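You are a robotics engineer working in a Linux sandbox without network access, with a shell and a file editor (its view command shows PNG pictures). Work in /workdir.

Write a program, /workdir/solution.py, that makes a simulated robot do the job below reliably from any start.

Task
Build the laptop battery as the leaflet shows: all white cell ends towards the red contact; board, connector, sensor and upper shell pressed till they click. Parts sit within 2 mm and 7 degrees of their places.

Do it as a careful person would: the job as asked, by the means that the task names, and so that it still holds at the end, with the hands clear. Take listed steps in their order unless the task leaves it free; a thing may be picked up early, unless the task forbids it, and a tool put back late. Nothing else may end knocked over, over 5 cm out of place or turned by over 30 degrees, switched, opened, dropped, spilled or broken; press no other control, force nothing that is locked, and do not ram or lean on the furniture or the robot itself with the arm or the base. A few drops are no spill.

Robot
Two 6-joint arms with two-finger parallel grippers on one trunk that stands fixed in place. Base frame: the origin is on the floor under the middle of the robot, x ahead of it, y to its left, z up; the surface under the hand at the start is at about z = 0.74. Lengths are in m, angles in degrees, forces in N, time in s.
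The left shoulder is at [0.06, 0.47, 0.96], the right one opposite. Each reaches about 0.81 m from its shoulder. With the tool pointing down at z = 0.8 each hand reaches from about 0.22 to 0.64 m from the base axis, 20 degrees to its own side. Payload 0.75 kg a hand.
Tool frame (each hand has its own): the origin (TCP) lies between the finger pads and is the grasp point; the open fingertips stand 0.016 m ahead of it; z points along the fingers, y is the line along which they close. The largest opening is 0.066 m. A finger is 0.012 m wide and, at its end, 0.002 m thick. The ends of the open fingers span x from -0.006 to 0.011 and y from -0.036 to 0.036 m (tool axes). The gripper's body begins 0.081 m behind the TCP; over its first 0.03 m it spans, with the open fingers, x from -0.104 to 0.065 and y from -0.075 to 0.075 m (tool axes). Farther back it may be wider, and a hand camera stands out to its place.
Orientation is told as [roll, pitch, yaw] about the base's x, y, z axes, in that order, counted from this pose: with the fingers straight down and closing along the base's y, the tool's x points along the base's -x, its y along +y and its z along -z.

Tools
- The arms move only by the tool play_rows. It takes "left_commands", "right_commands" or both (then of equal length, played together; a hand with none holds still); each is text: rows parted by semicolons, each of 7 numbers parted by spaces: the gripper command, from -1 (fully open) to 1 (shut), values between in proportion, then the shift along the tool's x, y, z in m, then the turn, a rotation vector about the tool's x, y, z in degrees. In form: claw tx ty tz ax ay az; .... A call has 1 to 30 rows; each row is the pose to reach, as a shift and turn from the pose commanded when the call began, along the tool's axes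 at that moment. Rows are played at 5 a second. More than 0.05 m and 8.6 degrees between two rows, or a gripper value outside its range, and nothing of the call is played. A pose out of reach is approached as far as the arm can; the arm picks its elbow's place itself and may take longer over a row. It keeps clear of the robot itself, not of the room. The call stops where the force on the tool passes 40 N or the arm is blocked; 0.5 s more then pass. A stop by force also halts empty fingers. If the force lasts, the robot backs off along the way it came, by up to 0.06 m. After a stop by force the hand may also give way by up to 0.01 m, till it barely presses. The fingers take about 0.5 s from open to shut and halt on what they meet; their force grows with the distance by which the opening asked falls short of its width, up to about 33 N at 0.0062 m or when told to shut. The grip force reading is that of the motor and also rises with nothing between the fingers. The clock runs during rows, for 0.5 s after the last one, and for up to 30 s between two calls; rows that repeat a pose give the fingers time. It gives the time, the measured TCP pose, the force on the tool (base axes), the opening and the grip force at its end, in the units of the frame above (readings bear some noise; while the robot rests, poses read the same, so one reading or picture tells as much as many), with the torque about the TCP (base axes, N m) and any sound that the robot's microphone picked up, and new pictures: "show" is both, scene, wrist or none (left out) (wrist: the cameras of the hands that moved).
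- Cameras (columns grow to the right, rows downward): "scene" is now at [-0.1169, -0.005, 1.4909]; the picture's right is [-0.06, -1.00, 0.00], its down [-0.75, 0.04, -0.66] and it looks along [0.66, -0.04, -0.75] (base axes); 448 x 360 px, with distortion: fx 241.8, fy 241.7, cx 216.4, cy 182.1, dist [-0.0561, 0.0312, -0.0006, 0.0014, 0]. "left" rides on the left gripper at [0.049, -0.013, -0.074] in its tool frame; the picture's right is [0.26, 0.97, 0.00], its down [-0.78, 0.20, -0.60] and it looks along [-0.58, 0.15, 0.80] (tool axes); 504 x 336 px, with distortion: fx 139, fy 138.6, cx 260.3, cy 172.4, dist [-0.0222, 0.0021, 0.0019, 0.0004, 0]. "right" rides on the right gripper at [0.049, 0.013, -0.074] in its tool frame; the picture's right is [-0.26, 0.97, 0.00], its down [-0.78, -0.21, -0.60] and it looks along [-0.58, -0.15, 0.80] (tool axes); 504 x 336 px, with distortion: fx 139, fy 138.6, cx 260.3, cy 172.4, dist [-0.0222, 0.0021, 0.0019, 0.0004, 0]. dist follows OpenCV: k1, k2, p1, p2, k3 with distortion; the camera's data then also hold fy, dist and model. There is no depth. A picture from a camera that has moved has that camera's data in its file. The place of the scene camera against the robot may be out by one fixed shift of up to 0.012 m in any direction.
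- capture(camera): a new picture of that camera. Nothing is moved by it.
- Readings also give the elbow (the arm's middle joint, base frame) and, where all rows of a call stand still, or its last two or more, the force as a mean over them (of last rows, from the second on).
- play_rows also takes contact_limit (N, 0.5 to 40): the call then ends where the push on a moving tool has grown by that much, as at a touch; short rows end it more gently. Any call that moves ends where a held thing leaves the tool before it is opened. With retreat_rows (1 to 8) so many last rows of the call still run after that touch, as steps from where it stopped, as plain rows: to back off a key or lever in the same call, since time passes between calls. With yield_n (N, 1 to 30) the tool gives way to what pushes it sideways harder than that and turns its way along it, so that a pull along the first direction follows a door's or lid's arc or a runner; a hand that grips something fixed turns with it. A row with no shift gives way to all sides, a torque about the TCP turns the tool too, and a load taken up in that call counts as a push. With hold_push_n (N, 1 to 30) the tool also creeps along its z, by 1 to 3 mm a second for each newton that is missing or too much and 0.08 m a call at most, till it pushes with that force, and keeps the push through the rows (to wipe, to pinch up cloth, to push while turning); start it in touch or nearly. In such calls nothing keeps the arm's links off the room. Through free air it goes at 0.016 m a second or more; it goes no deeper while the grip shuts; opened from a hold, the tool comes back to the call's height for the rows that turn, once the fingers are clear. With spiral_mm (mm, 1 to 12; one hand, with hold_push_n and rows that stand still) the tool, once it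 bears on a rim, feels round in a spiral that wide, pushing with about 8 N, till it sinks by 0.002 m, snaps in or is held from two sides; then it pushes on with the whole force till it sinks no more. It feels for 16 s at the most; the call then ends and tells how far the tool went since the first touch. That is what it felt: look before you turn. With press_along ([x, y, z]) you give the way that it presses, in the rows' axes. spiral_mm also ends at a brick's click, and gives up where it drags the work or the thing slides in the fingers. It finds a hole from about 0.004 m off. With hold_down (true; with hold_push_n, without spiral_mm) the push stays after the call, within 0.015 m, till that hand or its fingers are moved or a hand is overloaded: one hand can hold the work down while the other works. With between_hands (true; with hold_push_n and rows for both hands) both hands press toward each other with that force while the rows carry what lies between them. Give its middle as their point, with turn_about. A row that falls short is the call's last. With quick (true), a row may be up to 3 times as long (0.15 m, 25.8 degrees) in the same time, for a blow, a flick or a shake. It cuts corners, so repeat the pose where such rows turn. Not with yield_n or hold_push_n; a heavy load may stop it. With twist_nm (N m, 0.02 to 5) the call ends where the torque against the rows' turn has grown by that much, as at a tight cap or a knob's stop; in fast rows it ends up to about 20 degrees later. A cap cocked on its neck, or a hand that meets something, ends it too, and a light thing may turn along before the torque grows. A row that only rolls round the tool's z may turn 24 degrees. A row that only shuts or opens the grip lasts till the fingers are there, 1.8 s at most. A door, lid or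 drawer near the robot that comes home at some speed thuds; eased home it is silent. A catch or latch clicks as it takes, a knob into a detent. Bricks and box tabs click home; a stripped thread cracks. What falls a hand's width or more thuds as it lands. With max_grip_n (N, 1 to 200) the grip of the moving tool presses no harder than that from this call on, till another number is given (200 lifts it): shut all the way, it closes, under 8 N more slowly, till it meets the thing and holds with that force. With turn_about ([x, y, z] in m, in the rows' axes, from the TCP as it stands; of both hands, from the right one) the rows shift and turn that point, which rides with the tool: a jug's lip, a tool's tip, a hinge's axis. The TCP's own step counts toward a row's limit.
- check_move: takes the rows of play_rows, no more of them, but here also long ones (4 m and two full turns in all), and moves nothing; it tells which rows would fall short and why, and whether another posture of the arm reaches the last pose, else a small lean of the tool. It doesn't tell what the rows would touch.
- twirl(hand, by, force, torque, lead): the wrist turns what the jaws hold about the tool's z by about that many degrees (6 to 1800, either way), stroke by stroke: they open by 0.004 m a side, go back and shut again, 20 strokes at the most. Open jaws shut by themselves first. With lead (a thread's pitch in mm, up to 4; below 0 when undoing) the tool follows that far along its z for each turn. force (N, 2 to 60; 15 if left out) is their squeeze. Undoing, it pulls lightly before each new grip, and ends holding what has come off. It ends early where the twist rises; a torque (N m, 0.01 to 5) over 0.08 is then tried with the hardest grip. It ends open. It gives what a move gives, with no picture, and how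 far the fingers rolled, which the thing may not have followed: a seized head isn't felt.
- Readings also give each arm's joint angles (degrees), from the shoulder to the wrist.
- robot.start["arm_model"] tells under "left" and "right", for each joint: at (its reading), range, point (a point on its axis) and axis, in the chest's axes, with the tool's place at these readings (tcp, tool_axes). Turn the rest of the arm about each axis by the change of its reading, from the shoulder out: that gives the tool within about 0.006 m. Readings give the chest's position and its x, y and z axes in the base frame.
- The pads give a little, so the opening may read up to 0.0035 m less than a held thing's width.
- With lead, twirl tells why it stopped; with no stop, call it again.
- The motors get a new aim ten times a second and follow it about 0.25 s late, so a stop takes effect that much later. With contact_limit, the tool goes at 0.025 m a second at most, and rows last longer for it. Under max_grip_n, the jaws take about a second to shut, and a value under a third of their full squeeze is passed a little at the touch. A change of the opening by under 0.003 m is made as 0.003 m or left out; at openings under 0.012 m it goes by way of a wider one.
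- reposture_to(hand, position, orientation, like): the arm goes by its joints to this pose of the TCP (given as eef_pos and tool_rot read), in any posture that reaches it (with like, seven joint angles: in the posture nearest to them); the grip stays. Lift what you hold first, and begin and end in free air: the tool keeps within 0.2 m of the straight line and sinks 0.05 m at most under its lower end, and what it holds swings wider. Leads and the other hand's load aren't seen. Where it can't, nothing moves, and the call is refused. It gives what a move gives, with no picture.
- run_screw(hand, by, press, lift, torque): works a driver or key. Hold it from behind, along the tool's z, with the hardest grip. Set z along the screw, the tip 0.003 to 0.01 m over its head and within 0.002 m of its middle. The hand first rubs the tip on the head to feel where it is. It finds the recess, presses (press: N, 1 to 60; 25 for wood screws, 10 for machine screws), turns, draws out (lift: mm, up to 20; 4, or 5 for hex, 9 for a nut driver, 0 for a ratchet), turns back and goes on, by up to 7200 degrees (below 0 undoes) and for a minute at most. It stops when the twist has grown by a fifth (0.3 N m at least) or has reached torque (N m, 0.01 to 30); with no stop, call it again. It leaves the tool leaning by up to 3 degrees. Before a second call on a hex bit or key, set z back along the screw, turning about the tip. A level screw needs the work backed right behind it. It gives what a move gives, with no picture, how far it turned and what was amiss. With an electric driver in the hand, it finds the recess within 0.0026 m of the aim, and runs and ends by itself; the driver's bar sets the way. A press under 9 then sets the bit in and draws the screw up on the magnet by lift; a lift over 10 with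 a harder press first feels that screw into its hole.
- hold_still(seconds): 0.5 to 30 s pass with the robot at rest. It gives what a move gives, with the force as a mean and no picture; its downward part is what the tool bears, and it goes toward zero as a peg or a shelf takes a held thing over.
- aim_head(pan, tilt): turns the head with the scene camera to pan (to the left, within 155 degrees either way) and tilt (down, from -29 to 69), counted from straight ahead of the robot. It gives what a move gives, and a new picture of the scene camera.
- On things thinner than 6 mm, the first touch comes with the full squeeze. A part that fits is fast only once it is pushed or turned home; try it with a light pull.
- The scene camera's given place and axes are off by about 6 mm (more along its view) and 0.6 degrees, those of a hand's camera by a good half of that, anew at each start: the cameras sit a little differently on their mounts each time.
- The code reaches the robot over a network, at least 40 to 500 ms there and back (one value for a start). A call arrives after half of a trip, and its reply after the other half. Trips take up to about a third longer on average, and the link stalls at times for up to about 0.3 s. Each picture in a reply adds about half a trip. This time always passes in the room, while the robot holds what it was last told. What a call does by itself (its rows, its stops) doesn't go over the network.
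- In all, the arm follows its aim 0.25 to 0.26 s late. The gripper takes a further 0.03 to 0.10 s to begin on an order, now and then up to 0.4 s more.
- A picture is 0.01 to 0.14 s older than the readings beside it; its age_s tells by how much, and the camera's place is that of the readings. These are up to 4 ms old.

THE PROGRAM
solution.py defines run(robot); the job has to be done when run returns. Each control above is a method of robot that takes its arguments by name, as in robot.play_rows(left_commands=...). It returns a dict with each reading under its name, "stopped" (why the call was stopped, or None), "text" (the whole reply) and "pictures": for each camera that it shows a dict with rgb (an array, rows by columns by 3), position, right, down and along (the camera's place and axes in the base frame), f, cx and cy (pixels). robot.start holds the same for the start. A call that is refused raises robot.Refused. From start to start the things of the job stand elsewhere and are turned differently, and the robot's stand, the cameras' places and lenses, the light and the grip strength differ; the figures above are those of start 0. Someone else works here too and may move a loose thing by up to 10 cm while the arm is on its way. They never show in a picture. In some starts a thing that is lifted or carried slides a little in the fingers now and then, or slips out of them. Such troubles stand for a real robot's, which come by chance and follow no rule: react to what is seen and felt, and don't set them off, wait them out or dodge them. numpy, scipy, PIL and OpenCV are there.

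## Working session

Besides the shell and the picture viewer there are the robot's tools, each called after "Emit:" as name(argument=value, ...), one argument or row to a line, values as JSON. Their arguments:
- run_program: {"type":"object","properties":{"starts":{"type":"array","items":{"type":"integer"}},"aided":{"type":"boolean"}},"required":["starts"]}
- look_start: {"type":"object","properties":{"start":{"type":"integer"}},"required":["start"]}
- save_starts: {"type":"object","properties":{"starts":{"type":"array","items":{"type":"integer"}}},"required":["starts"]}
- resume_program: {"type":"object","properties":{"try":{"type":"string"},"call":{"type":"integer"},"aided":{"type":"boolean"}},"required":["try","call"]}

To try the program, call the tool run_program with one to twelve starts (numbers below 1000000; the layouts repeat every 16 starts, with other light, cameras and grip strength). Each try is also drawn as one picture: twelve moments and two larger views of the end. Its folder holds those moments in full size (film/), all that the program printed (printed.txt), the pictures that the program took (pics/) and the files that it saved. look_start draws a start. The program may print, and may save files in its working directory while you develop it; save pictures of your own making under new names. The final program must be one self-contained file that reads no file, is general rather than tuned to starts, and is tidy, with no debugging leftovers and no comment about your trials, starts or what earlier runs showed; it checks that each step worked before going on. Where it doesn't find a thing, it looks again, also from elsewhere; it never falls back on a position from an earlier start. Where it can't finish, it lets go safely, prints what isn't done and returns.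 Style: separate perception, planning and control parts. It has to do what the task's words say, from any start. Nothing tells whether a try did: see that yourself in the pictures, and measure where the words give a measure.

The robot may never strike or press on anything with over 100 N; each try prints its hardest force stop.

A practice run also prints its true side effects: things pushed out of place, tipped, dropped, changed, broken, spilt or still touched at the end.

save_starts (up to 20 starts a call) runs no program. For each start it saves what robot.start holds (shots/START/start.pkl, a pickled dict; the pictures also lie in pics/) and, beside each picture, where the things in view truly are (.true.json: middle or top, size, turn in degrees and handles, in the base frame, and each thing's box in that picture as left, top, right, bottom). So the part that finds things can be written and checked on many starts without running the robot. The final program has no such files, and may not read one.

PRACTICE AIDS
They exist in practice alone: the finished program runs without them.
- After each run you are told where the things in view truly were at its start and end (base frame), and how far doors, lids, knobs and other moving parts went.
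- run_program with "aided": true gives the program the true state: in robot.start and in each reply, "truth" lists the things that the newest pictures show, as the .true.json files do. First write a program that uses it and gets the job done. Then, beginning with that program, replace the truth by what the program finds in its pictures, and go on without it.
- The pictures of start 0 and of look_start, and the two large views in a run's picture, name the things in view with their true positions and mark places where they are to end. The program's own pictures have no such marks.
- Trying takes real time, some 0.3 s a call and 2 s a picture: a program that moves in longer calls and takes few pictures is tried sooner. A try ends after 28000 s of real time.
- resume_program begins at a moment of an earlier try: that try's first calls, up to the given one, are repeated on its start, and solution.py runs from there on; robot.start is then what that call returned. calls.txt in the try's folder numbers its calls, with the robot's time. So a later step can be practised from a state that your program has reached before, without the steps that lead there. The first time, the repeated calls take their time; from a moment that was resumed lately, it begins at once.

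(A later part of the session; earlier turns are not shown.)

```bash
cd /workdir && cat src/i_fit.py
```

```text
# ======================================================================================
# Control: putting parts into the lower shell
# ======================================================================================

class Fitter(Handler):
    """The joints are too soft and sticky to hit a slot exactly. So one corner of a part goes in
    first, with room to spare, and is then pushed against the slot's end, which guides the rest."""

    SPARE = 2.5
    AIMS = (0, 0), (0, 1), (0.6, 0), (-0.6, 1.5), (0, 3), (1.2, 1), (-1.2, 1), (0, -1), (0.6, 2.5), (-0.6, 0)

    def check(self, part, view, carried=False):
        """See how the hand stands to the shell, and the part to the hand."""
        self.bench.register(view)
        self.watch(part, view, self.SLIPPED * (1 if carried else part.kind.plain))

    def snapped(self, part):
        return part.kind.catch > 0 and self.rig.ear.clicked

    def put_in(self, part, place):
        kind = part.kind
        self.rig.make_way(part.holder)
        _, spin, entry = self.planner.entry(part, place)
        part.reframe(spin)
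        try:
            if not (self.fold_on if kind is LID else self.lead_in)(part, entry):
                return
        except Trouble:
            if not part.holder or not (self.snapped(part) or entry.sunk(part.pose) and not part.dropped):
                raise
        view = self.let_go(part)
        if kind is not LID:
            part.lying = self.bench.seat(place) @ shift(0, 0, 1 + kind.catch / 2)
        if kind is CONNECTOR and not self.snapped(part):
            part.doubt()
        self.review(part, place, view)

    def carry(self, part, tool, slip):
        """Bring a part over the shell, and tell whether it is still held as it was."""
        planned = part.in_hand
        self.check(part, self.rig.travel(part.holder, tool, show=True), True)
        return np.less(distance(planned, part.in_hand), (slip, 8)).all()

    def lead_in(self, part, entry):
        """Bring a part into its slot and, if it is held near its middle, press it home.
        False if that has to be planned anew."""
        arm, kind = part.holder, part.kind

        def tool(*where, **how):
            return entry.pose(*where, **how) @ inv(part.in_hand)

        if not self.carry(part, tool(kind.mouth + 20, 1, self.SPARE), 3):
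            return False
        part.twins, part.evidence = part.twins[:1], part.evidence[:1]
        for count, (across, back) in enumerate(self.AIMS):
            if kind is CONNECTOR or kind is SENSOR and not count:
                self.feel_height(part, entry, tool, count > 0)
            if self.lead_toe(part, entry, tool, across, self.SPARE + back) and self.lower_heel(part, entry, tool):
                arm.bear(entry.last @ inv(part.in_hand), 0.4 * entry.ahead, 3)
                note("level", entry.state(part.pose))  #dev
                if kind is CELL or self.work_down(part, entry, tool):
                    break
            if self.snapped(part) or not self.draw_out(part, RIM - FLOOR + 2.5 - min(entry.state(part.pose)[:2])):
                break
        else:
            self.planner.tried.append(arm.tool)
            raise Trouble("the %s does not find its slot" % kind.name)
        for room in 3.5, 5.0:
            if kind.catch and not self.snapped(part) and abs(part.grip) < 20:
                self.grip_anew(part, entry, room)
                self.press(part, arm, -self.bench.shell[:3, 0])
        return True

    def grip_anew(self, part, entry, room):
        """Shift the fingers on a part that stands in its slot, so that they press on its middle and stay
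        clear of the rim as it goes home."""
        arm, tips = part.holder, apply(entry.seat @ inv(part.in_hand), finger_cloud(part.width))
        rise, along = max(TABLE_Z + RIM + room - tips[:, 2].min(), 0), 0 if part.kind is BOARD else -part.grip
        note("rise %.1f along %.1f" % (rise, along))  #dev
        if rise > 1 or abs(along) > 3.5:
            arm.relax()
            part.released()
            arm.grip(part.width + 5)
            goal = shift(rise * Z + along * entry.seat[:3, 1]) @ arm.tool
            arm.move(goal, 4, free=False)
            arm.settle(goal, (1.5, 1.5, 0.7), tries=2, free=False)
            arm.grip(0, 5)
            note("regripped gap %.1f" % arm.gap, arm.miss(goal))  #dev
            part.grasped(arm, part.width)

    def feel_height(self, part, entry, tool, firmly):
        """Stand a part on the wall beside its slot, clear of the contacts: that tells how far out the hand's
        height is. Pushed firmly, a part that has turned in the fingers comes level again."""
        arm, wall = part.holder, RIM - FLOOR
        beside = dict(across=-4.2, back=3.0 * entry.end * (1 if part.kind is CONNECTOR else -1))
        self.check(part, arm.move(tool(wall + 6, **beside), 4, show=True))
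        arm.settle(tool(wall + 3.5, **beside), 0.9)
        arm.move(tool(wall - 5, **beside), 2.5, free=False)
        for force in (5, 8) if firmly else ():
            arm.bear(tool(wall, **beside), -force * Z)
            note("levelling", force, entry.state(part.pose))  #dev
        error = np.mean(entry.state(part.pose)[:2]) - wall
        note("felt", entry.state(part.pose), "error %.1f" % error)  #dev
        arm.relax()
        arm.move(shift(0, 0, 4) @ arm.tool, 2, free=False)
        if abs(error) < 3.8:
            entry.seat = shift(error * Z) @ entry.seat

    def lead_toe(self, part, entry, tool, across, back):
        """Dip the toe, and tell whether it has gone into the slot."""
        arm, top = part.holder, max(part.kind.mouth, RIM - FLOOR)
        self.check(part, arm.move(tool(top + 5, 1, back, across), 4, show=True))
        tolerance = 1.2 - 0.6 * np.abs(entry.aside)
        arm.settle(tool(top + 3, 1, back, across), tolerance, part.in_hand @ entry.toe)
        note("hover", entry.state(part.pose))  #dev
        arm.move(tool(entry.deep - 0.4, 1, back, across), 2.5, free=False)
        note("dip", entry.state(part.pose), "wanted %.1f" % entry.deep)  #dev
        return entry.state(part.pose).toe < (entry.deep + top) / 2

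    def lower_heel(self, part, entry, tool):
        """Push the toe against the slot's end and let the heel down, if need be swinging it from side to side;
        tell whether it may have gone in. It has not if the toe rides out over that end.
        A tall part is pushed less, or it would turn in the fingers."""
        arm, kind = part.holder, part.kind
        ease, ends = min(1, 9 / kind.half[2]), []
        for force, swings in (0.8, [0]), (1.6, [0, 1, -1]), (2.6, [0, 2, -2]):
            arm.bear(tool(entry.deep - 0.4, 1), ease * force * (entry.ahead - 0.7 * Z), 3)
            state = entry.state(part.pose)
            note("slide", state)  #dev
            if state.back < -4 or entry.strayed(part.pose):
                return False
            ends.append(min(state.back, 0))
            for swing in swings if state.back < 1.2 or force > 2.5 else ():
                yaw = entry.end * np.degrees(swing / 2 / kind.half[1])
                arm.bear(tool(entry.low, entry.slant, 0, swing / 2, yaw),
                         ease * force * (entry.ahead - Z) + 0.3 * swing * entry.aside)
                note("heel", entry.state(part.pose))  #dev
                if kind is not CELL and entry.state(part.pose).back < ends[0] - 2.6:
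                    return False
                if entry.state(part.pose).heel < kind.mouth - 1.2:
                    return True
        return kind.catch > 0 and not entry.strayed(part.pose)

    def work_down(self, part, entry, tool):
        """Rock a part under a light push till it is down, and tell whether it is."""
        arm, kind, height = part.holder, part.kind, np.inf
        enough = (kind.catch + kind.mouth) / 2 if kind.catch else 3.2
        for amount in 0, 1, 1.8, 2.5:
            for along, across in ((1, 1), (-1, -1), (1, -1), (-1, 1)) if amount else ():
                push = amount * (0.5 * along * entry.ahead + 0.3 * across * entry.aside)
                arm.bear(tool(0, yaw=along * across * amount * 15 / kind.half[1]), push - 2.5 * Z, rest=0)
            self.check(part, arm.bear(tool(0), -2.5 * Z, show=True))
            note("down", entry.state(part.pose))  #dev
            before, height = height, max(entry.state(part.pose)[:2])
            if height < kind.catch + 1.2 or before - 0.4 < height < enough or self.snapped(part):
                break
        return height < enough and not entry.strayed(part.pose)

    def press(self, part, arm, inward):
        """Press down harder and harder till a part clicks. A slight slant keeps the shell from tipping."""
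        start, most = arm.tool, 8 if not part.kind.catch else 18 if part.holder and part.kind is CONNECTOR else 26
        for force in range(6, most + 1, 2):
            arm.bear(start, force * (0.08 * inward - Z), 1)
            note("press", force, "reads %.0f" % arm.force, -arm.miss(start))  #dev
            if self.snapped(part) or arm.force > 33 or np.linalg.norm(arm.miss(start)) > 7:
                break

    def review(self, part, place, view):
        """See whether a part that has been let go sits in its place. A click is proof of that."""
        bench, spread = self.bench, part.kind.plain * np.array([1, 1, 3, 3, 3, 1.5])
        bench.register(view)
        if self.snapped(part):
            return bench.seat_part(part, place)
        if part.kind is LID:
            part.lying = bench.seat(place) @ shift(0, 0, 2)
            seen = bench.locate(part, self.rig.look_at_shell(), self.ROUGH)
        else:
            seen = bench.locate(part, [view], spread)
        for goal in () if seen else self.planner.closer_sights(view.arm, part.lying[:3, 3]):
            view = self.rig.travel(view.arm, goal, show=True)
            bench.register(view)
            seen = seen or bench.locate(part, [view], 2 * spread)
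        offset = bench.offset(part, place)
        note("review", part.kind.name, offset.ravel(), seen)  #dev
        if not seen:
            bench.lose(part)
            raise Trouble("the %s is not in its place" % part.kind.name)
        if not part.kind.catch and max(np.abs(offset[:, :2]).max(), offset[:, 2].max()) < 3:
            bench.seat_part(part, place)

    def is_started(self, part, place):
        """Whether a loose part is in its slot, but not home, and pressing on it may help."""
        offset = self.bench.offset(part, place)
        return part.presses < 3 and np.abs(offset[:, :2]).max() < 2.5 and offset[:, 2].max() < part.kind.mouth - 1.0

    def press_home(self, part, place):
        """Press on the higher half of a part that is in its slot."""
        bench, heights = self.bench, self.bench.offset(part, place)[:, 2]
        part.presses += 1
        view = self.press_on(part, min(0.5 * part.kind.half[1], 25 * part.presses) * np.clip(heights[1] - heights[0], -1, 1))
        part.lying = shift((bench.seat(place)[2, 3] - part.lying[2, 3]) / 2 * Z) @ part.lying
        self.review(part, place, view)

    def press_on(self, part, along):
        """Press with the fingertips on top of a part, that far from its middle, and give a picture of it."""
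        bench, across = self.bench, heading(part.lying[:3, 1]) - 90

        def point():
            return apply(part.lying, along * Y) + part.kind.half[2] * Z

        cost, arm, tool = self.planner.touch(part, [point() + 3 * Z], (across, across + 180))
        if np.isinf(cost):
            raise Trouble("the %s cannot be pressed" % part.kind.name)
        self.rig.make_way(arm)
        tool, arm.opening = shift(-point() - 3 * Z) @ tool, 36
        view = self.rig.travel(arm, drawn_back(shift(point()) @ tool, 25), show=True)
        bench.register(view)
        bench.locate(part, [view], self.NEAR / 2)
        arm.opening = 0
        self.touch(arm, shift(point()) @ tool)
        self.press(part, arm, -bench.shell[:3, 0])
        return self.lift_off(arm)

    def fold_on(self, lid, entry):
        """Hook a front corner of the upper shell over the lip, draw it up to the lip, and fold it down.
        It is pressed at once only if it is held near its middle. False if that has to be planned anew."""
        arm, seat, end, central = lid.holder, entry.seat, 1 if lid.grip > 0 else -1, abs(lid.grip) < 62
        corners = LID.half * [(-1, end, -1), (-1, -end, -1), (1, end, -1), (1, -end, -1)]
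        inward = seat[:3, 0] - end * seat[:3, 1]

        def tool(height, out=(0, 0), tilt=0.0, roll=0.0):
            tipped = about(shift(corners[0]), [0, 0, 0, -end * tilt, -roll, 0])
            return seat @ shift(-out[0], end * out[1], height) @ tipped @ inv(lid.in_hand)

        def state():
            return apply(inv(seat) @ lid.pose, corners) - corners

        if not self.carry(lid, tool(26, (65, 0)), 5):
            return False
        arm.move(tool(22), 15)
        arm.settle(tool(20, (0, 0), 0.7, 4), 1.0)
        arm.move(tool(6, (0.5, 0.5), 0.7, 4), 4)
        for count, out in enumerate([(1, 1), (1, 1), (2, 2), (0.3, 2), (2, 0.3)]):
            if count:
                arm.relax()
            arm.move(tool(4.5, out, 0.7, 4), 3, free=False)
            arm.settle(tool(4, out, 0.7, 4), 0.8)
            note("lid hover", state().ravel())  #dev
            arm.bear(tool(-1, out, 0.7, 4), -1.0 * Z, 3)
            note("lid corner", state().ravel())  #dev
            arm.bear(tool(0, (0, 0), 0.7, 4), 1.5 * inward - 1.5 * Z, 3)
            note("lid drawn", state().ravel())  #dev
            arm.bear(tool(0, (0, 0), 0, 4), 1.5 * inward - 2 * Z, 2)
            note("lid edge", state().ravel())  #dev
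            arm.bear(tool(0), 1.0 * inward - 3 * Z, 4)
            note("lid folded", state().ravel())  #dev
            self.check(lid, arm.bear(tool(0), -4 * Z, show=True))
            note("lid seen", state().ravel())  #dev
            level = state()[:, 2].max() < 5.5
            if central:
                self.press(lid, arm, 0 * X)
            note("lid pressed", state().ravel())  #dev
            if self.snapped(lid) or level and (count > 1 or not central):
                break
        return True
```

```bash
cd /workdir && cat src/f_plan.py
```

```text
# ======================================================================================
# Planning: grasps, room for the hand, and ways through the air
# ======================================================================================

FINGER_POINTS = np.array([(x, y, z) for z in (16, 13, 10, 6, 1, -6, -16, -32, -55)
                          for x in np.linspace(max(-2.1 - 0.37 * (16 - z), -25.6), 7.8 + 0.22 * (16 - z), 3)
                          for y in (0.1 + 0.102 * (16 - z), 1.5 + 0.44 * (16 - max(z, -38)))])
BODY = Shape().box((-104, 68), (-75, 75), (-125, -79), BLACK).box((-45, 45), (-45, 45), (-240, -111), BLACK)
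BODY_CORNERS = np.array([(x, y, -79) for x in np.linspace(-104, 68, 8) for y in np.linspace(-75, 75, 7)]
                        + [(x, y, -125) for x in (-104, -18, 68) for y in (-75, 0, 75)]
                        + [(x, y, z) for x in (-45, 45) for y in (-45, 45) for z in (-170, -240)])
BODY_POINTS = np.array([*itertools.product((-34, -3, 28), np.linspace(-76, 76, 7), [-77]),
                        *itertools.product((-34, 28), (-76, -38, 38, 76), [-108]),
                        *itertools.product((42, 64), (-25, 0, 25), [-66]), (64, -25, -92), (64, 25, -92),
                        *itertools.product((-62, -85), (-24, 0, 24), [-82]),
                        *itertools.product([-118], (-24, 0, 24), (-98, -135)),
                        *itertools.product((-42, 42), (-42, 0, 42), (-170, -240))])


def finger_cloud(openings):
    """The points of both fingers, for each opening."""
    one = FINGER_POINTS + np.multiply.outer(np.asarray(openings, float) / 2, Y)[..., None, :]
    return np.concatenate([one, one * [1, -1, 1]], -2)


def hand_cloud(opening):
    return np.r_[finger_cloud(opening), BODY_POINTS]


def clearance(points, solids):
    """The least distance of each set of points from (shape, pose) solids, up to 30 mm."""
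    flat = points.reshape(-1, 3)
    least = np.full(len(flat), 30.0)
    for shape, T in solids:
        corners = apply(T, np.concatenate(shape.corners))
        near = np.flatnonzero(flat[:, 2] < corners[:, 2].max() + 30)
        near = near[((flat[near] > corners.min(0) - 30) & (flat[near] < corners.max(0) + 30)).all(1)]
        if len(near):
            least[near] = np.minimum(least[near], shape.clearance(apply(inv(T), flat[near])))
    return least.reshape(points.shape[:-1]).min(-1)


def pointing(tip, yaw=0.0, lean=0.0, towards=0.0):
    """The tool pose with the fingertips at a place, pointing down and, by lean, towards a heading."""
    return shift(tip) @ turn(Z, towards) @ turn(Y, -lean) @ turn(Z, yaw - towards) @ DOWN @ inv(TIP)


def drawn_back(tool, way):
    return tool @ shift(0, 0, -way)


def spread_for(width):
    """The opening with which fingers come to a part of that width."""
    return np.minimum(np.where(width < 10, width + 12, width + 9.5), OPEN)


def loosened(kind, width):
    """The opening with which fingers leave a part."""
    return np.minimum(width + (4 if kind is CELL else 9), OPEN)


def hands_apart(tool, width, tools, widths, spare):
    """How much room a hand leaves each of some others on one part, while either is open."""
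    room = np.full(len(tools), np.inf)
    for opening, openings in (width, spread_for(widths)), (spread_for(width), widths):
        theirs, mine = inv(tool) @ tools, inv(tools) @ tool
        bodies = np.minimum(BODY.clearance(apply(theirs, BODY_CORNERS)), BODY.clearance(apply(mine, BODY_CORNERS)))
        room = np.minimum(room, bodies.min(1) / 3 - 1.5 - spare)
        for points, gap in ((apply(theirs, finger_cloud(openings)), opening),
                            (apply(mine, finger_cloud(opening)), openings[:, None])):
            room = np.minimum(room, BODY.clearance(points).min(1) - 6)
            points[..., 1] = np.abs(points[..., 1]) - gap / 2
            room = np.minimum(room, FINGERS[1].clearance(points).min(1))
    return room


class Grasp(collections.namedtuple("Grasp", "arm tool width in_air", defaults=[False])):
    """An arm's hold on a part: the tool's pose in the part's frame, the width in the fingers,
    and whether the part is taken from the other hand or from the table."""


class Grasps:
    """All ways to hold a kind of part, with a cost for being off the middle or aslant."""

    def __init__(self, kind):
        half, found = kind.half, []
        for close, entry, side in itertools.product(range(3), range(3), (-1, 1)):
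            if close == entry or half[close] > 29 or (kind in (CELL, LID) and (close, entry, side) != (0, 2, 1)):
                continue
            along = 3 - close - entry
            last = half[along] - (8.5 if kind is CELL else 5)
            offsets = np.linspace(-last, last, 2 * int(last / 12) + 3)
            if kind is BOARD and close == 0:
                offsets = CHIPS if entry == 2 else ()
            across, normal = np.eye(3)[close], side * np.eye(3)[entry]
            for lean, offset, flip in itertools.product(range(-40, 41, 10), offsets, (-1, 1)):
                corner = 5 * abs(np.sin(np.radians(lean)))
                depth = min({CELL: 12.0, LID: 9.0}.get(kind, 7.0), 2 * half[entry] - corner)
                ahead = apply(turn(across, lean), -normal)
                tip = normal * (half[entry] - depth) + offset * np.eye(3)[along]
                axes = np.c_[np.cross(flip * across, ahead), flip * across, ahead]
                cost = (lean / (35 if half[entry] > 4 else 25)) ** 2 + 2 * (offset / (half[along] + 15)) ** 2
                found.append((pose(axes, tip) @ inv(TIP), 2 * half[close], cost))
        self.tools, self.widths, self.costs = map(np.array, zip(*found))
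        self.spun = kind.alike[:, None] @ self.tools
        self.sides = kind.alike if kind is CELL else [UPRIGHT, FACE_UP, FACE_DOWN, *(turn(X, a) for a in (90, 180, 270))]

    def side_for(self, tool):
        """How a part comes to lie when it is set down by a hand that holds it so."""
        return min(self.sides, key=lambda side: (side @ tool)[2, 2])

    def passing(self, tool, width, spare=0.0):
        """For each grasp: the cost of taking the part over with it from a hand that holds it so,
        and the tool pose for that. Plans for later keep some room to spare."""
        spun = self.spun[::1 + len(self.spun) // 20]
        apart = np.degrees(np.arccos((spun[..., :3, 2] @ tool[:3, 2]).clip(-1, 1)))
        able = (apart > 65) & (apart < 135) & (np.linalg.norm((spun @ TIP - tool @ TIP)[..., :3, 3], axis=-1) > 5)
        room = np.zeros(able.shape)
        room[able] = hands_apart(tool, width, spun[able], np.broadcast_to(self.widths, able.shape)[able], spare)
        room /= np.where(np.abs(spun[..., :3, 1] @ tool[:3, 1]) > 0.8, 4, 1)
        cost = np.where(room > 1, 2 / room.clip(1, 6) + ((apart - 95) / 50) ** 2, np.inf)
        return cost.min(0), spun[cost.argmin(0), np.arange(len(self.tools))]

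    def cost_like(self, tool):
        return self.costs[np.linalg.norm((self.spun - tool)[..., :3, :] / (1, 1, 1, 30), axis=(2, 3)).min(0).argmin()]

    @functools.lru_cache(maxsize=None)
    def passing_from(self, index):
        return self.passing(self.tools[index], self.widths[index], 2.5)


GRASPS = {kind: Grasps(kind) for kind in KINDS}


class Entry:
    """The way of a part into its seat with one end, the toe, ahead of the other, the heel.
    deep: how high the toe is as it slides. low, slant: its height and the share of the tilt as the heel goes in.
    Neither may bring the part to bear on its catch. last: where it is let go; a cell's fingers must stay
    above the parts beside it."""

    State = collections.namedtuple("State", "toe heel back across")

    def __init__(self, kind, seat, end):
        self.kind, self.seat, self.end = kind, seat, end
        self.toe, self.heel = (shift(0, side * kind.half[1], -kind.half[2]) for side in (end, -end))
        self.ahead, self.aside = end * seat[:3, 1], seat[:3, 0]
        rise = 2 * kind.half[1] * np.sin(np.radians(kind.tilt))
        self.deep = max(kind.mouth - rise, kind.catch - 0.3 * rise)
        self.slant = min(0.6, (kind.mouth - kind.catch - 2.4) / (0.7 * rise))
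        self.low = max(self.deep - 1, kind.catch - 0.3 * self.slant * rise - 0.5)
        self.last = self.pose(11.5, across=-1) if kind is CELL else seat

    def pose(self, height, tilt=0.0, back=0.0, across=0.0, yaw=0.0):
        """The part with its toe that far over, behind and beside its place, and a share of the tilt."""
        tilted = about(self.toe, [0, 0, 0, -self.end * tilt * self.kind.tilt, 0, 0])
        return self.seat @ shift(across, -self.end * back, height) @ tilted @ turn(Z, yaw)

    def state(self, T):
        toe, heel = ((inv(self.seat @ point) @ T @ point)[:3, 3] for point in (self.toe, self.heel))
        return self.State(toe[2], heel[2], -self.end * toe[1], toe[0])

    def strayed(self, T):
        """Whether a flat part is beside its slot."""
        return self.kind is not CELL and abs(self.state(T).across) > 3.4

    def sunk(self, T):
        """Whether both ends of a flat part are in its slot."""
        return self.kind not in (CELL, LID) and max(self.state(T)[:2]) < self.kind.mouth - 1 and not self.strayed(T)


class Planner:
    """Plans within what the bench knows."""

    REGRASP, FEW = 2.0, 14

    def __init__(self, bench, arms):
        self.bench, self.arms, self.tried = bench, arms, []

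    @staticmethod
    def closeness(tools, poses, way):
        """For a stack of tool poses: from 0 for each that is far from some poses to 1 for each that is the same."""
        return sum(np.exp(-np.linalg.norm((tools - T)[..., :3, :] / (0.6, 0.6, 0.6, way), axis=(-2, -1))) for T in poses)

    def stand_cost(self, arm, tools, openings, but=None, spare=1.0):
        """What it costs to have the tool at a stack of poses; infinite where it cannot be.
        Plans for later keep something to spare, so that a closer look does not upset them."""
        cost, able = np.full(tools.shape[:-2], np.inf), tools[..., 2, 2] < -0.6 - 0.06 * spare
        margin = np.zeros(able.shape)
        margin[able] = np.minimum(arm.calibration.margin(tools[able]),
                                  arm.calibration.margin(drawn_back(tools[able], 35)) + 1)
        able &= margin > 2.5 * spare
        if able.any():
            solids, chosen = self.bench.solids(but), tools[able]
            tips, body = apply(chosen, finger_cloud(np.broadcast_to(openings, able.shape)[able])), apply(chosen, BODY_POINTS)
            beside = clearance(tips, solids)
            over = np.minimum(clearance(body, solids), body[..., 2].min(1) - TABLE_Z)
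            cramped = self.bench.clutter.cost(tips, body) if self.bench.clutter else 0
            cost[able] = np.where((tips[..., 2].min(1) > TABLE_Z - 5 + 2 * spare) & (beside > spare - 0.8) & (over > 6 * spare),
                                  2 / (1 + beside.clip(0)) ** 2 + 8 / over.clip(3) + 4 / margin[able].clip(2)
                                  + 3 * (1 + chosen[:, 2, 2]) + cramped + 10 * self.closeness(chosen, arm.mishaps, 60),
                                  np.inf)
        return cost

    def pick_costs(self, arm, part, but=None):
        """For each symmetry and grasp. A grasp like one that has been tried in vain costs more, and
        so does one with a finger higher than the other: a cell would roll out under it."""
        grasps = GRASPS[part.kind]
        tools = part.lying @ grasps.spun
        return (self.stand_cost(arm, tools, spread_for(grasps.widths), but or part) + grasps.costs
                + 2 * self.closeness(tools, self.tried, 20) + 50 * np.abs(tools[..., 2, 1]) ** 3)

    def place_costs(self, arm, part, place, tools, widths, spare=1.0):
        """For each end that may lead, each symmetry and each of the tool poses."""
        kind, costs = part.kind, []
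        tools = np.where((widths < 2 * kind.half[0] + 1)[:, None, None], kind.alike[:, None] @ tools, np.eye(4))
        entries = [Entry(kind, self.bench.seat(place), end) for end in (1, -1)]
        openings = loosened(kind, widths) + 4 * spare * (kind is CELL)
        home = self.stand_cost(arm, entries[0].last @ tools, openings, part, spare)
        for entry in entries:
            costs.append(np.full(home.shape, np.inf))
            able = np.isfinite(home)
            leading = entry.pose(entry.deep, 1, 1.5) @ tools[able]
            costs[-1][able] = 0.6 * home[able] + 3 * self.closeness(leading, self.tried, 20) + 0.4 * self.stand_cost(
                arm, leading, np.broadcast_to(widths, able.shape)[able], part, spare)
        return np.array(costs)

    def entry(self, part, place):
        """The cost, the symmetry and the way for putting a part in as it is held; or None."""
        costs = self.place_costs(part.holder, part, place, inv(part.in_hand)[None], np.array([part.width]), 0.0)[..., 0]
        end, spin = np.unravel_index(costs.argmin(), costs.shape)
        if np.isfinite(costs.min()):
            return costs.min(), inv(part.kind.alike[spin]), Entry(part.kind, self.bench.seat(place), (1, -1)[end])

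    def holds(self, part, place):
        """The least cost of bringing a part to its place, and the series of grasps for that: it may change
        hands twice, of which the first time by way of the table. If it is held, that grasp is the first."""
        grasps, plans, starts = GRASPS[part.kind], [(np.inf, None)], []
        ends = {arm: self.place_costs(arm, part, place, grasps.tools, grasps.widths).min((0, 1)) + 2 * grasps.costs
                for arm in self.arms}
        if part.holder:
            held, direct = Grasp(part.holder, inv(part.in_hand), part.width), self.entry(part, place)
            starts.append((0.0, held, UPRIGHT, lambda: grasps.passing(held.tool, held.width)))
            plans += [(direct[0] + 2 * grasps.cost_like(held.tool), [held])] if direct else []
        for arm in () if part.holder else self.arms:
            costs = self.pick_costs(arm, part)
            spins, costs = part.kind.alike[costs.argmin(0)], costs.min(0)
            for k in {*self.cheapest(costs), *self.cheapest(costs + ends[arm])[:1]}:
                grasp = Grasp(arm, spins[k] @ grasps.tools[k], grasps.widths[k])
                starts.append((costs[k], grasp, spins[k], functools.partial(grasps.passing_from, k)))
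                plans.append((costs[k] + ends[arm][k], [grasp]))
        best, fee = min(plans, key=lambda plan: plan[0]), self.REGRASP + 0.5 * part.regrasps
        starts.sort(key=lambda start: start[0])
        for cost, *start in starts:
            best = self.by_hand_over(part, ends, best, fee, cost + fee + 5 * (part.kind is LID), *start)
        for cost, grasp, *_ in starts[:4]:
            best = self.by_stopover(part, ends, best, fee, cost + fee + grasps.cost_like(grasp.tool), grasp)
        return best

    def by_hand_over(self, part, ends, best, fee, start, grasp, spin, passing):
        """The best plan so far, or a better one in which the other hand takes over from that grasp."""
        grasps, giver, taker = GRASPS[part.kind], grasp.arm, grasp.arm.other
        if start + min(ends[taker].min(), fee + ends[giver].min()) >= best[0]:
            return best
        onward, tools = passing()
        options = [(start + (onward + ends[taker])[k], k, None) for k in self.cheapest(onward + ends[taker])[:3]]
        for last in self.cheapest(ends[giver]) if part.kind not in (CELL, LID) else ():
            rest = start + fee + ends[giver][last]
            if rest < best[0]:
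                via = onward + grasps.costs + grasps.passing_from(last)[0]
                options += [(rest + via[k], k, last) for k in self.cheapest(via)[:2]]
        for cost, k, last in sorted(options, key=lambda option: option[0]):
            series = [grasp, Grasp(taker, spin @ tools[k], grasps.widths[k], True)]
            series += [] if last is None else [Grasp(giver, spin @ grasps.tools[last], grasps.widths[last], True)]
            if cost < best[0] and all(self.meeting(*pair) is not None for pair in zip(series, series[1:])):
                return cost, series
        return best

    def by_stopover(self, part, ends, best, fee, start, grasp):
        """The best plan so far, or a better one in which the part is set down from that grasp."""
        grasps, options = GRASPS[part.kind], []
        above = np.where((part.kind is CELL) | ((grasps.side_for(grasp.tool) @ grasps.tools)[:, 2, 2] < -0.7), 0, np.inf)
        for arm in self.arms:
            options += [(ends[arm][k], [Grasp(arm, grasps.tools[k], grasps.widths[k])])
                        for k in self.cheapest(ends[arm] + above)[:2]]
            for last in self.cheapest(np.where(above, ends[arm], np.inf))[:4] if start + fee + 1 < best[0] else ():
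                via = fee + ends[arm][last] + grasps.costs + grasps.passing_from(last)[0] + above
                options += [(via[k], [Grasp(arm.other, grasps.tools[k], grasps.widths[k]),
                                      Grasp(arm, grasps.tools[last], grasps.widths[last], True)])
                            for k in self.cheapest(via)[:1]]
        for cost, series in sorted(options, key=lambda option: option[0]):
            if start + cost + 1 < best[0] and (len(series) == 1 or self.meeting(*series) is not None):
                cost += start + self.stopover(part, grasp, series[0])[0]
                best = min(best, (cost, [grasp, *series]), key=lambda plan: plan[0])
        return best

    def cheapest(self, costs):
        order = np.argsort(costs)[:self.FEW]
        return order[np.isfinite(costs[order])].tolist()

    def trial_poses(self):
        chance, poses = np.random.default_rng(0), np.tile(np.eye(4), (20000, 1, 1))
        poses[:, :3, :3] = Rotation.random(len(poses), chance).as_matrix()
        poses[:, :3, 3] = chance.uniform((330, -50, 830), (420, 50, 980), (len(poses), 3))
        return poses

    def meeting(self, giving, taking):
        """A pose in the air for a part, at which both hands can hold it; or None."""
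        poses = self.trial_poses
        for grasp in giving, taking:
            ahead = poses[:, :3, :3] @ grasp.tool[:3, 2]
            poses = poses[(ahead[:, 2] < -0.2) & (ahead[:, 1] * grasp.arm.sign < -0.3)]
        cost = 0.008 * poses[:, 2, 3]
        for grasp in giving, taking:
            tools, calibration = poses @ grasp.tool, grasp.arm.calibration
            margin = np.minimum(calibration.margin(tools), calibration.margin(drawn_back(tools, 60)))
            body = apply(tools, BODY_CORNERS[[0, 6, 49, 55, 56, 58, 62, 64]]).min(1)
            able = (margin > 6) & (body[:, 2] > TABLE_Z + 50) & (body[:, 0] > 180)
            cost += np.where(able, 10 / margin.clip(1) + (1 + tools[:, 2, 2]) ** 2 + np.abs(tools[:, 0, 2] - 0.2), np.inf)
        return poses[cost.argmin()] if np.isfinite(cost).any() else None

    def room_for(self, part, poses):
        """How much bare table there is round a part at each of some poses. A lost part may still be where it was."""
        points, lost = apply(poses, part.kind.cloud), [(kind.solid, T) for kind, T in self.bench.decoys]
        return np.minimum(self.bench.clutter.at(self.bench.clutter.room, points).min(1),
                          clearance(points, self.bench.solids(part) + lost))

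    def stopover(self, part, giving, taking=None):
        """The cost and the pose of a place on the table where a hand can set a part down, and
        where it can be taken again with a given grasp. If it is only to be got rid of, it may be let go askew."""
        kind, chance, side = part.kind, np.random.default_rng(0), GRASPS[part.kind].side_for(giving.tool)
        if not taking and (side @ giving.tool)[2, 2] > -0.75:
            side = pose((DOWN @ inv(giving.tool))[:3, :3])
        tips = apply(side @ giving.tool, finger_cloud(spread_for(giving.width)))
        poses = np.tile(np.eye(4), (8000, 1, 1))
        poses[:, :3, :3] = Chain.spin(2, chance.uniform(-180, 180, len(poses)))
        poses[:, :2, 3] = chance.uniform((285, -300), (640, 300), (len(poses), 2))
        poses[:, 2, 3] = TABLE_Z + max(kind.height(side), -2.9 - tips[:, 2].min())
        holds = [giving._replace(tool=side @ giving.tool)]
        holds += [taking if kind is CELL else taking._replace(tool=side @ taking.tool)] if taking else []
        for arm, tool, *_ in holds:
            poses = poses[arm.calibration.margin(poses @ tool) > 4]
        room = self.room_for(part, poses @ side) if len(poses) else np.zeros(0)
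        poses, room = poses[room > 8][:300], room[room > 8][:300]
        cost = 12 / room + sum(self.stand_cost(arm, poses @ tool, spread_for(width), part) for arm, tool, width, _ in holds)
        return (cost.min(), poses[cost.argmin()] @ side) if np.isfinite(cost).any() else (np.inf, None)

    def touch(self, part, points, yaws=range(0, 360, 30)):
        """The cost, the arm and the tool pose for bringing shut fingers to the first of some points on a part,
        and on to the others."""
        tools = np.array([pointing(points[0], yaw, lean, towards) for yaw in yaws
                          for lean, towards in [(0, 0), *itertools.product(range(8, 49, 8), range(-90, 91, 15))]])
        costs = np.array([np.mean([self.stand_cost(arm, shift(point - points[0]) @ tools, 0.0, part, 0.5)
                                   for point in points], 0) for arm in self.arms])
        arm, k = np.unravel_index(costs.argmin(), costs.shape)
        return costs.min(), self.arms[arm], tools[k]

    def pull(self, part):
        """A way to shift a part with the fingertips to where it is easier to grip, or at least nearer: the arm,
        the tool pose behind the part, the shift and where the part will then lie; or None.
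        It will not get up on a rest, and close to one the fingers have no room."""
        def remoteness(T):
            return min(np.linalg.norm(T[:3, 3] - arm.chain.shoulder) for arm in self.arms)

        def ground(T, margin=0):
            return clutter.at(clutter.ground, apply(T, part.kind.cloud + margin * np.sign(part.kind.cloud)))

        T, clutter, best = part.lying, self.bench.clutter, (np.inf, None)
        under = TABLE_Z + REST_HEIGHT * (T[2, 3] - part.kind.height(T) > TABLE_Z + 3.5)
        for side in (shift(T[:3, 3]) @ turn(Z, heading(T[:3, 1]) + 90 * quarter) for quarter in range(4)):
            half = np.abs(apply(inv(side) @ T, np.concatenate(part.kind.shape.corners))).max(0)
            spread, options = 0.64 * (half[0] ** 2 + half[1] ** 2), []
            for lever, length in itertools.product(np.linspace(8 - half[1], half[1] - 8, 5) if half[1] > 30 else [0.0],
                                                   (18, 32, 55, 80)):
                share = length / (lever ** 2 + spread)
                moved = about(side, [-share * spread, 0, 0, 0, 0, np.degrees(share * lever)]) @ T
                moved[2, 3] = min(np.median(ground(moved)), under) + part.kind.height(T)
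                moved = Part(part.kind, moved)
                pick = min(self.pick_costs(arm, moved, part).min() for arm in self.arms)
                cost = (min(pick, 15 + (remoteness(moved.lying) - remoteness(T)) / 20) + length / 60 + 2 * (half[0] > 2 * half[1])
                        + 0.3 * max(10 - self.room_for(part, moved.lying[None])[0], 0)
                        + 0.8 * max(ground(moved.lying, 6).max() - under, 0))
                options += [(cost, lever, length, moved.lying, gap) for gap in (16, 12, 8)]
            for cost, lever, length, lying, gap in sorted(options, key=lambda option: option[0]):
                if cost - gap / 4 + 0.5 < best[0]:
                    tip = apply(side, (half[0] + gap - 7 * (part.kind is CELL), lever, max(half[2] - 2, 3 - half[2])))
                    touch, arm, tool = self.touch(part, [tip, tip - (length + gap / 2) * side[:3, 0]])
                    if cost + touch - gap / 4 < best[0]:
                        best = cost + touch - gap / 4, (arm, tool, -(length + gap / 2) * side[:3, 0], lying)
        return best[1]

    def sights(self, arm, seed):
        """Five poses from which a hand sees much of the lower shell, in postures as unlike as may be."""
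        chance, shell = np.random.default_rng(seed), self.bench.shell
        tools = np.array([pointing(shell[:3, 3] + (x, arm.sign * y, z), *angles) for x, y, z, *angles in
                          chance.uniform((-90, 0, 55, -180, 0, -180), (30, 170, 90, 180, 30, 180), (2000, 6))])
        tools = tools[np.isfinite(self.stand_cost(arm, tools, OPEN))]
        seen = apply(inv(tools) @ shell, [(x, y, 10) for x in (-25, 25) for y in np.linspace(-110, 110, 12)])
        seen = ((abs(seen[..., 0] - 57) < 53) & (abs(seen[..., 1]) < 130)).sum(1)
        tools = tools[seen >= np.percentile(seen, 70)]
        q = arm.calibration.posture(tools) * [2, 2, 1, 2, 2, 0.6]
        chosen = [abs(q[:, 3:] - [0, 140, 0]).sum(1).argmin()]
        for _ in range(4):
            chosen.append(np.linalg.norm(q[:, None] - q[chosen], axis=2).min(1).argmax())
        return tools[sorted(chosen, key=lambda k: q[k, 5])]

    def best_sights(self, arm, tools, costs, apart):
        """Up to three of some poses for looking from, well apart from each other."""
        costs = (costs + self.stand_cost(arm, tools, OPEN) + self.bench.clutter.depth(apply(tools, hand_cloud(OPEN)))
                 + abs(arm.calibration.posture(tools)[:, 5]) / 90)
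        chosen = []
        while len(chosen) < 3 and costs.min() < 9:
            chosen.append(tools[costs.argmin()])
            costs[np.linalg.norm(tools[:, :2, 3] - chosen[-1][:2, 3], axis=1) < apart] = np.inf
        return chosen

    def tools_round(self, spot, low, high, lean, count):
        """Poses by chance, with the fingertips in a box round a spot on the table."""
        chance = np.random.default_rng(len(self.bench.decoys))
        offsets, angles = chance.uniform(low, high, (count, 3)), chance.uniform((-180, 0, -180), (180, lean, 180), (count, 3))
        return np.array([pointing(np.r_[spot[:2], TABLE_Z] + offset, *angle) for offset, angle in zip(offsets, angles)])

    def closer_sights(self, arm, spot):
        """Low poses from which a hand sees the table round a spot."""
        tools = self.tools_round(spot, (-110, -110, 70), (70, 110, 120), 30, 1000)
        aim = apply(inv(tools), [np.r_[spot[:2], TABLE_Z]])[:, 0]
        return self.best_sights(arm, tools, np.hypot(aim[:, 0] - 55, aim[:, 1]) / 20, 70)

    def side_sights(self, arm, part):
        """Poses from which a hand sees one of a part's long edges squarely and at full length."""
        T, half = part.lying, part.kind.half
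        tools, worth = self.tools_round(T[:3, 3], (-80, -80, 15), (80, 80, 60), 45, 6000), []
        for side in 1, -1:
            ends = apply(inv(tools) @ T, half * [(0, -1, side), (0, 1, side)])
            rays, seen = ends - arm.mount[:3, 3], apply(inv(arm.mount), ends)
            pixels = seen[..., :2] / seen[..., 2:].clip(1)
            free = np.isinf(cast(fingers(UPRIGHT, OPEN), arm.mount[:3, 3], rays.reshape(-1, 3))[0]).reshape(-1, 2)
            facing = -side * (rays.mean(1) * (T[:3, 2] @ tools[:, :3, :3])).sum(1) / np.linalg.norm(rays.mean(1), axis=1)
            shown = (facing > 0.5) & (free & (np.abs(pixels) < (1.5, 1.05)).all(-1)).all(1)
            worth.append(shown * facing * np.linalg.norm(pixels[:, 0] - pixels[:, 1], axis=1))
        worth = np.max(worth, 0) * (clearance(apply(tools, hand_cloud(OPEN)), self.bench.solids()) > 10)
        return self.best_sights(arm, tools, 1 / (worth + 1e-6), 30)

    def route(self, arm, goal):
        """Joint postures from where the arm is to a pose, on the lowest way that clears everything."""
        ends = arm.q, arm.calibration.posture(goal)
        held = [part for part in self.bench.parts if part.holder is arm]
        cloud = np.concatenate([hand_cloud(arm.opening)] + [apply(part.in_hand, part.kind.cloud) for part in held])
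        best = None
        for height in (0, 70, 110, 160, 220) if self.bench.clutter else (100,):
            vias = [ends[0], *(self.raised(arm, q, height) for q in ends), ends[1]]
            path = np.concatenate([self.joint_steps(arm, a, b) for a, b in zip(vias, vias[1:]) if a is not b])
            if not self.bench.clutter:
                return path
            points = apply(arm.calibration.tool(np.r_[[ends[0]], path]), cloud)
            solid = np.minimum(clearance(points, self.bench.solids() + arm.other.solids()), points[..., 2].min(1) - TABLE_Z)
            way, lack = [np.linalg.norm(points[:, 0] - points[k, 0], axis=1) for k in (0, -1)], 0
            for weight, room in (3, solid), (1, 30 - self.bench.clutter.depth(points - 20 * Z)):
                wanted = np.minimum(room[0] + 0.2 * way[0], room[-1] + 0.2 * way[1]).clip(max=31) - 3
                lack += weight * (wanted - room).clip(0).max()
            if lack <= 0:
                return path
            if best is None or lack < best[0] - 1:
                best = lack, path
        return best[1]

    @staticmethod
    def raised(arm, q, height):
        """The posture with the fingertips at least that high over the table."""
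        tool = arm.calibration.tool(q)
        lift = TABLE_Z + height - (tool @ TIP)[2, 3]
        if lift <= 0:
            return q
        inward = unit((arm.chain.shoulder - tool[:3, 3]) * (1, 1, 0))
        tools = np.array([shift(lift * Z + way * inward) @ tool for way in range(0, 100, 5)])
        return arm.calibration.posture(tools[arm.calibration.margin(tools).clip(max=4).argmax()]).clip(Chain.LOW, Chain.HIGH)

    @staticmethod
    def joint_steps(arm, a, b):
        sweep = arm.chain.forward(a + np.linspace(0, 1, 13)[:, None] * (b - a))
        length, angle = np.sum([distance(A, B) for A, B in zip(sweep, sweep[1:])], 0)
        count = int(max(length / 36, angle / 7.5)) + 1
        return a + np.linspace(0, 1, count + 1)[1:, None] * (b - a)
```

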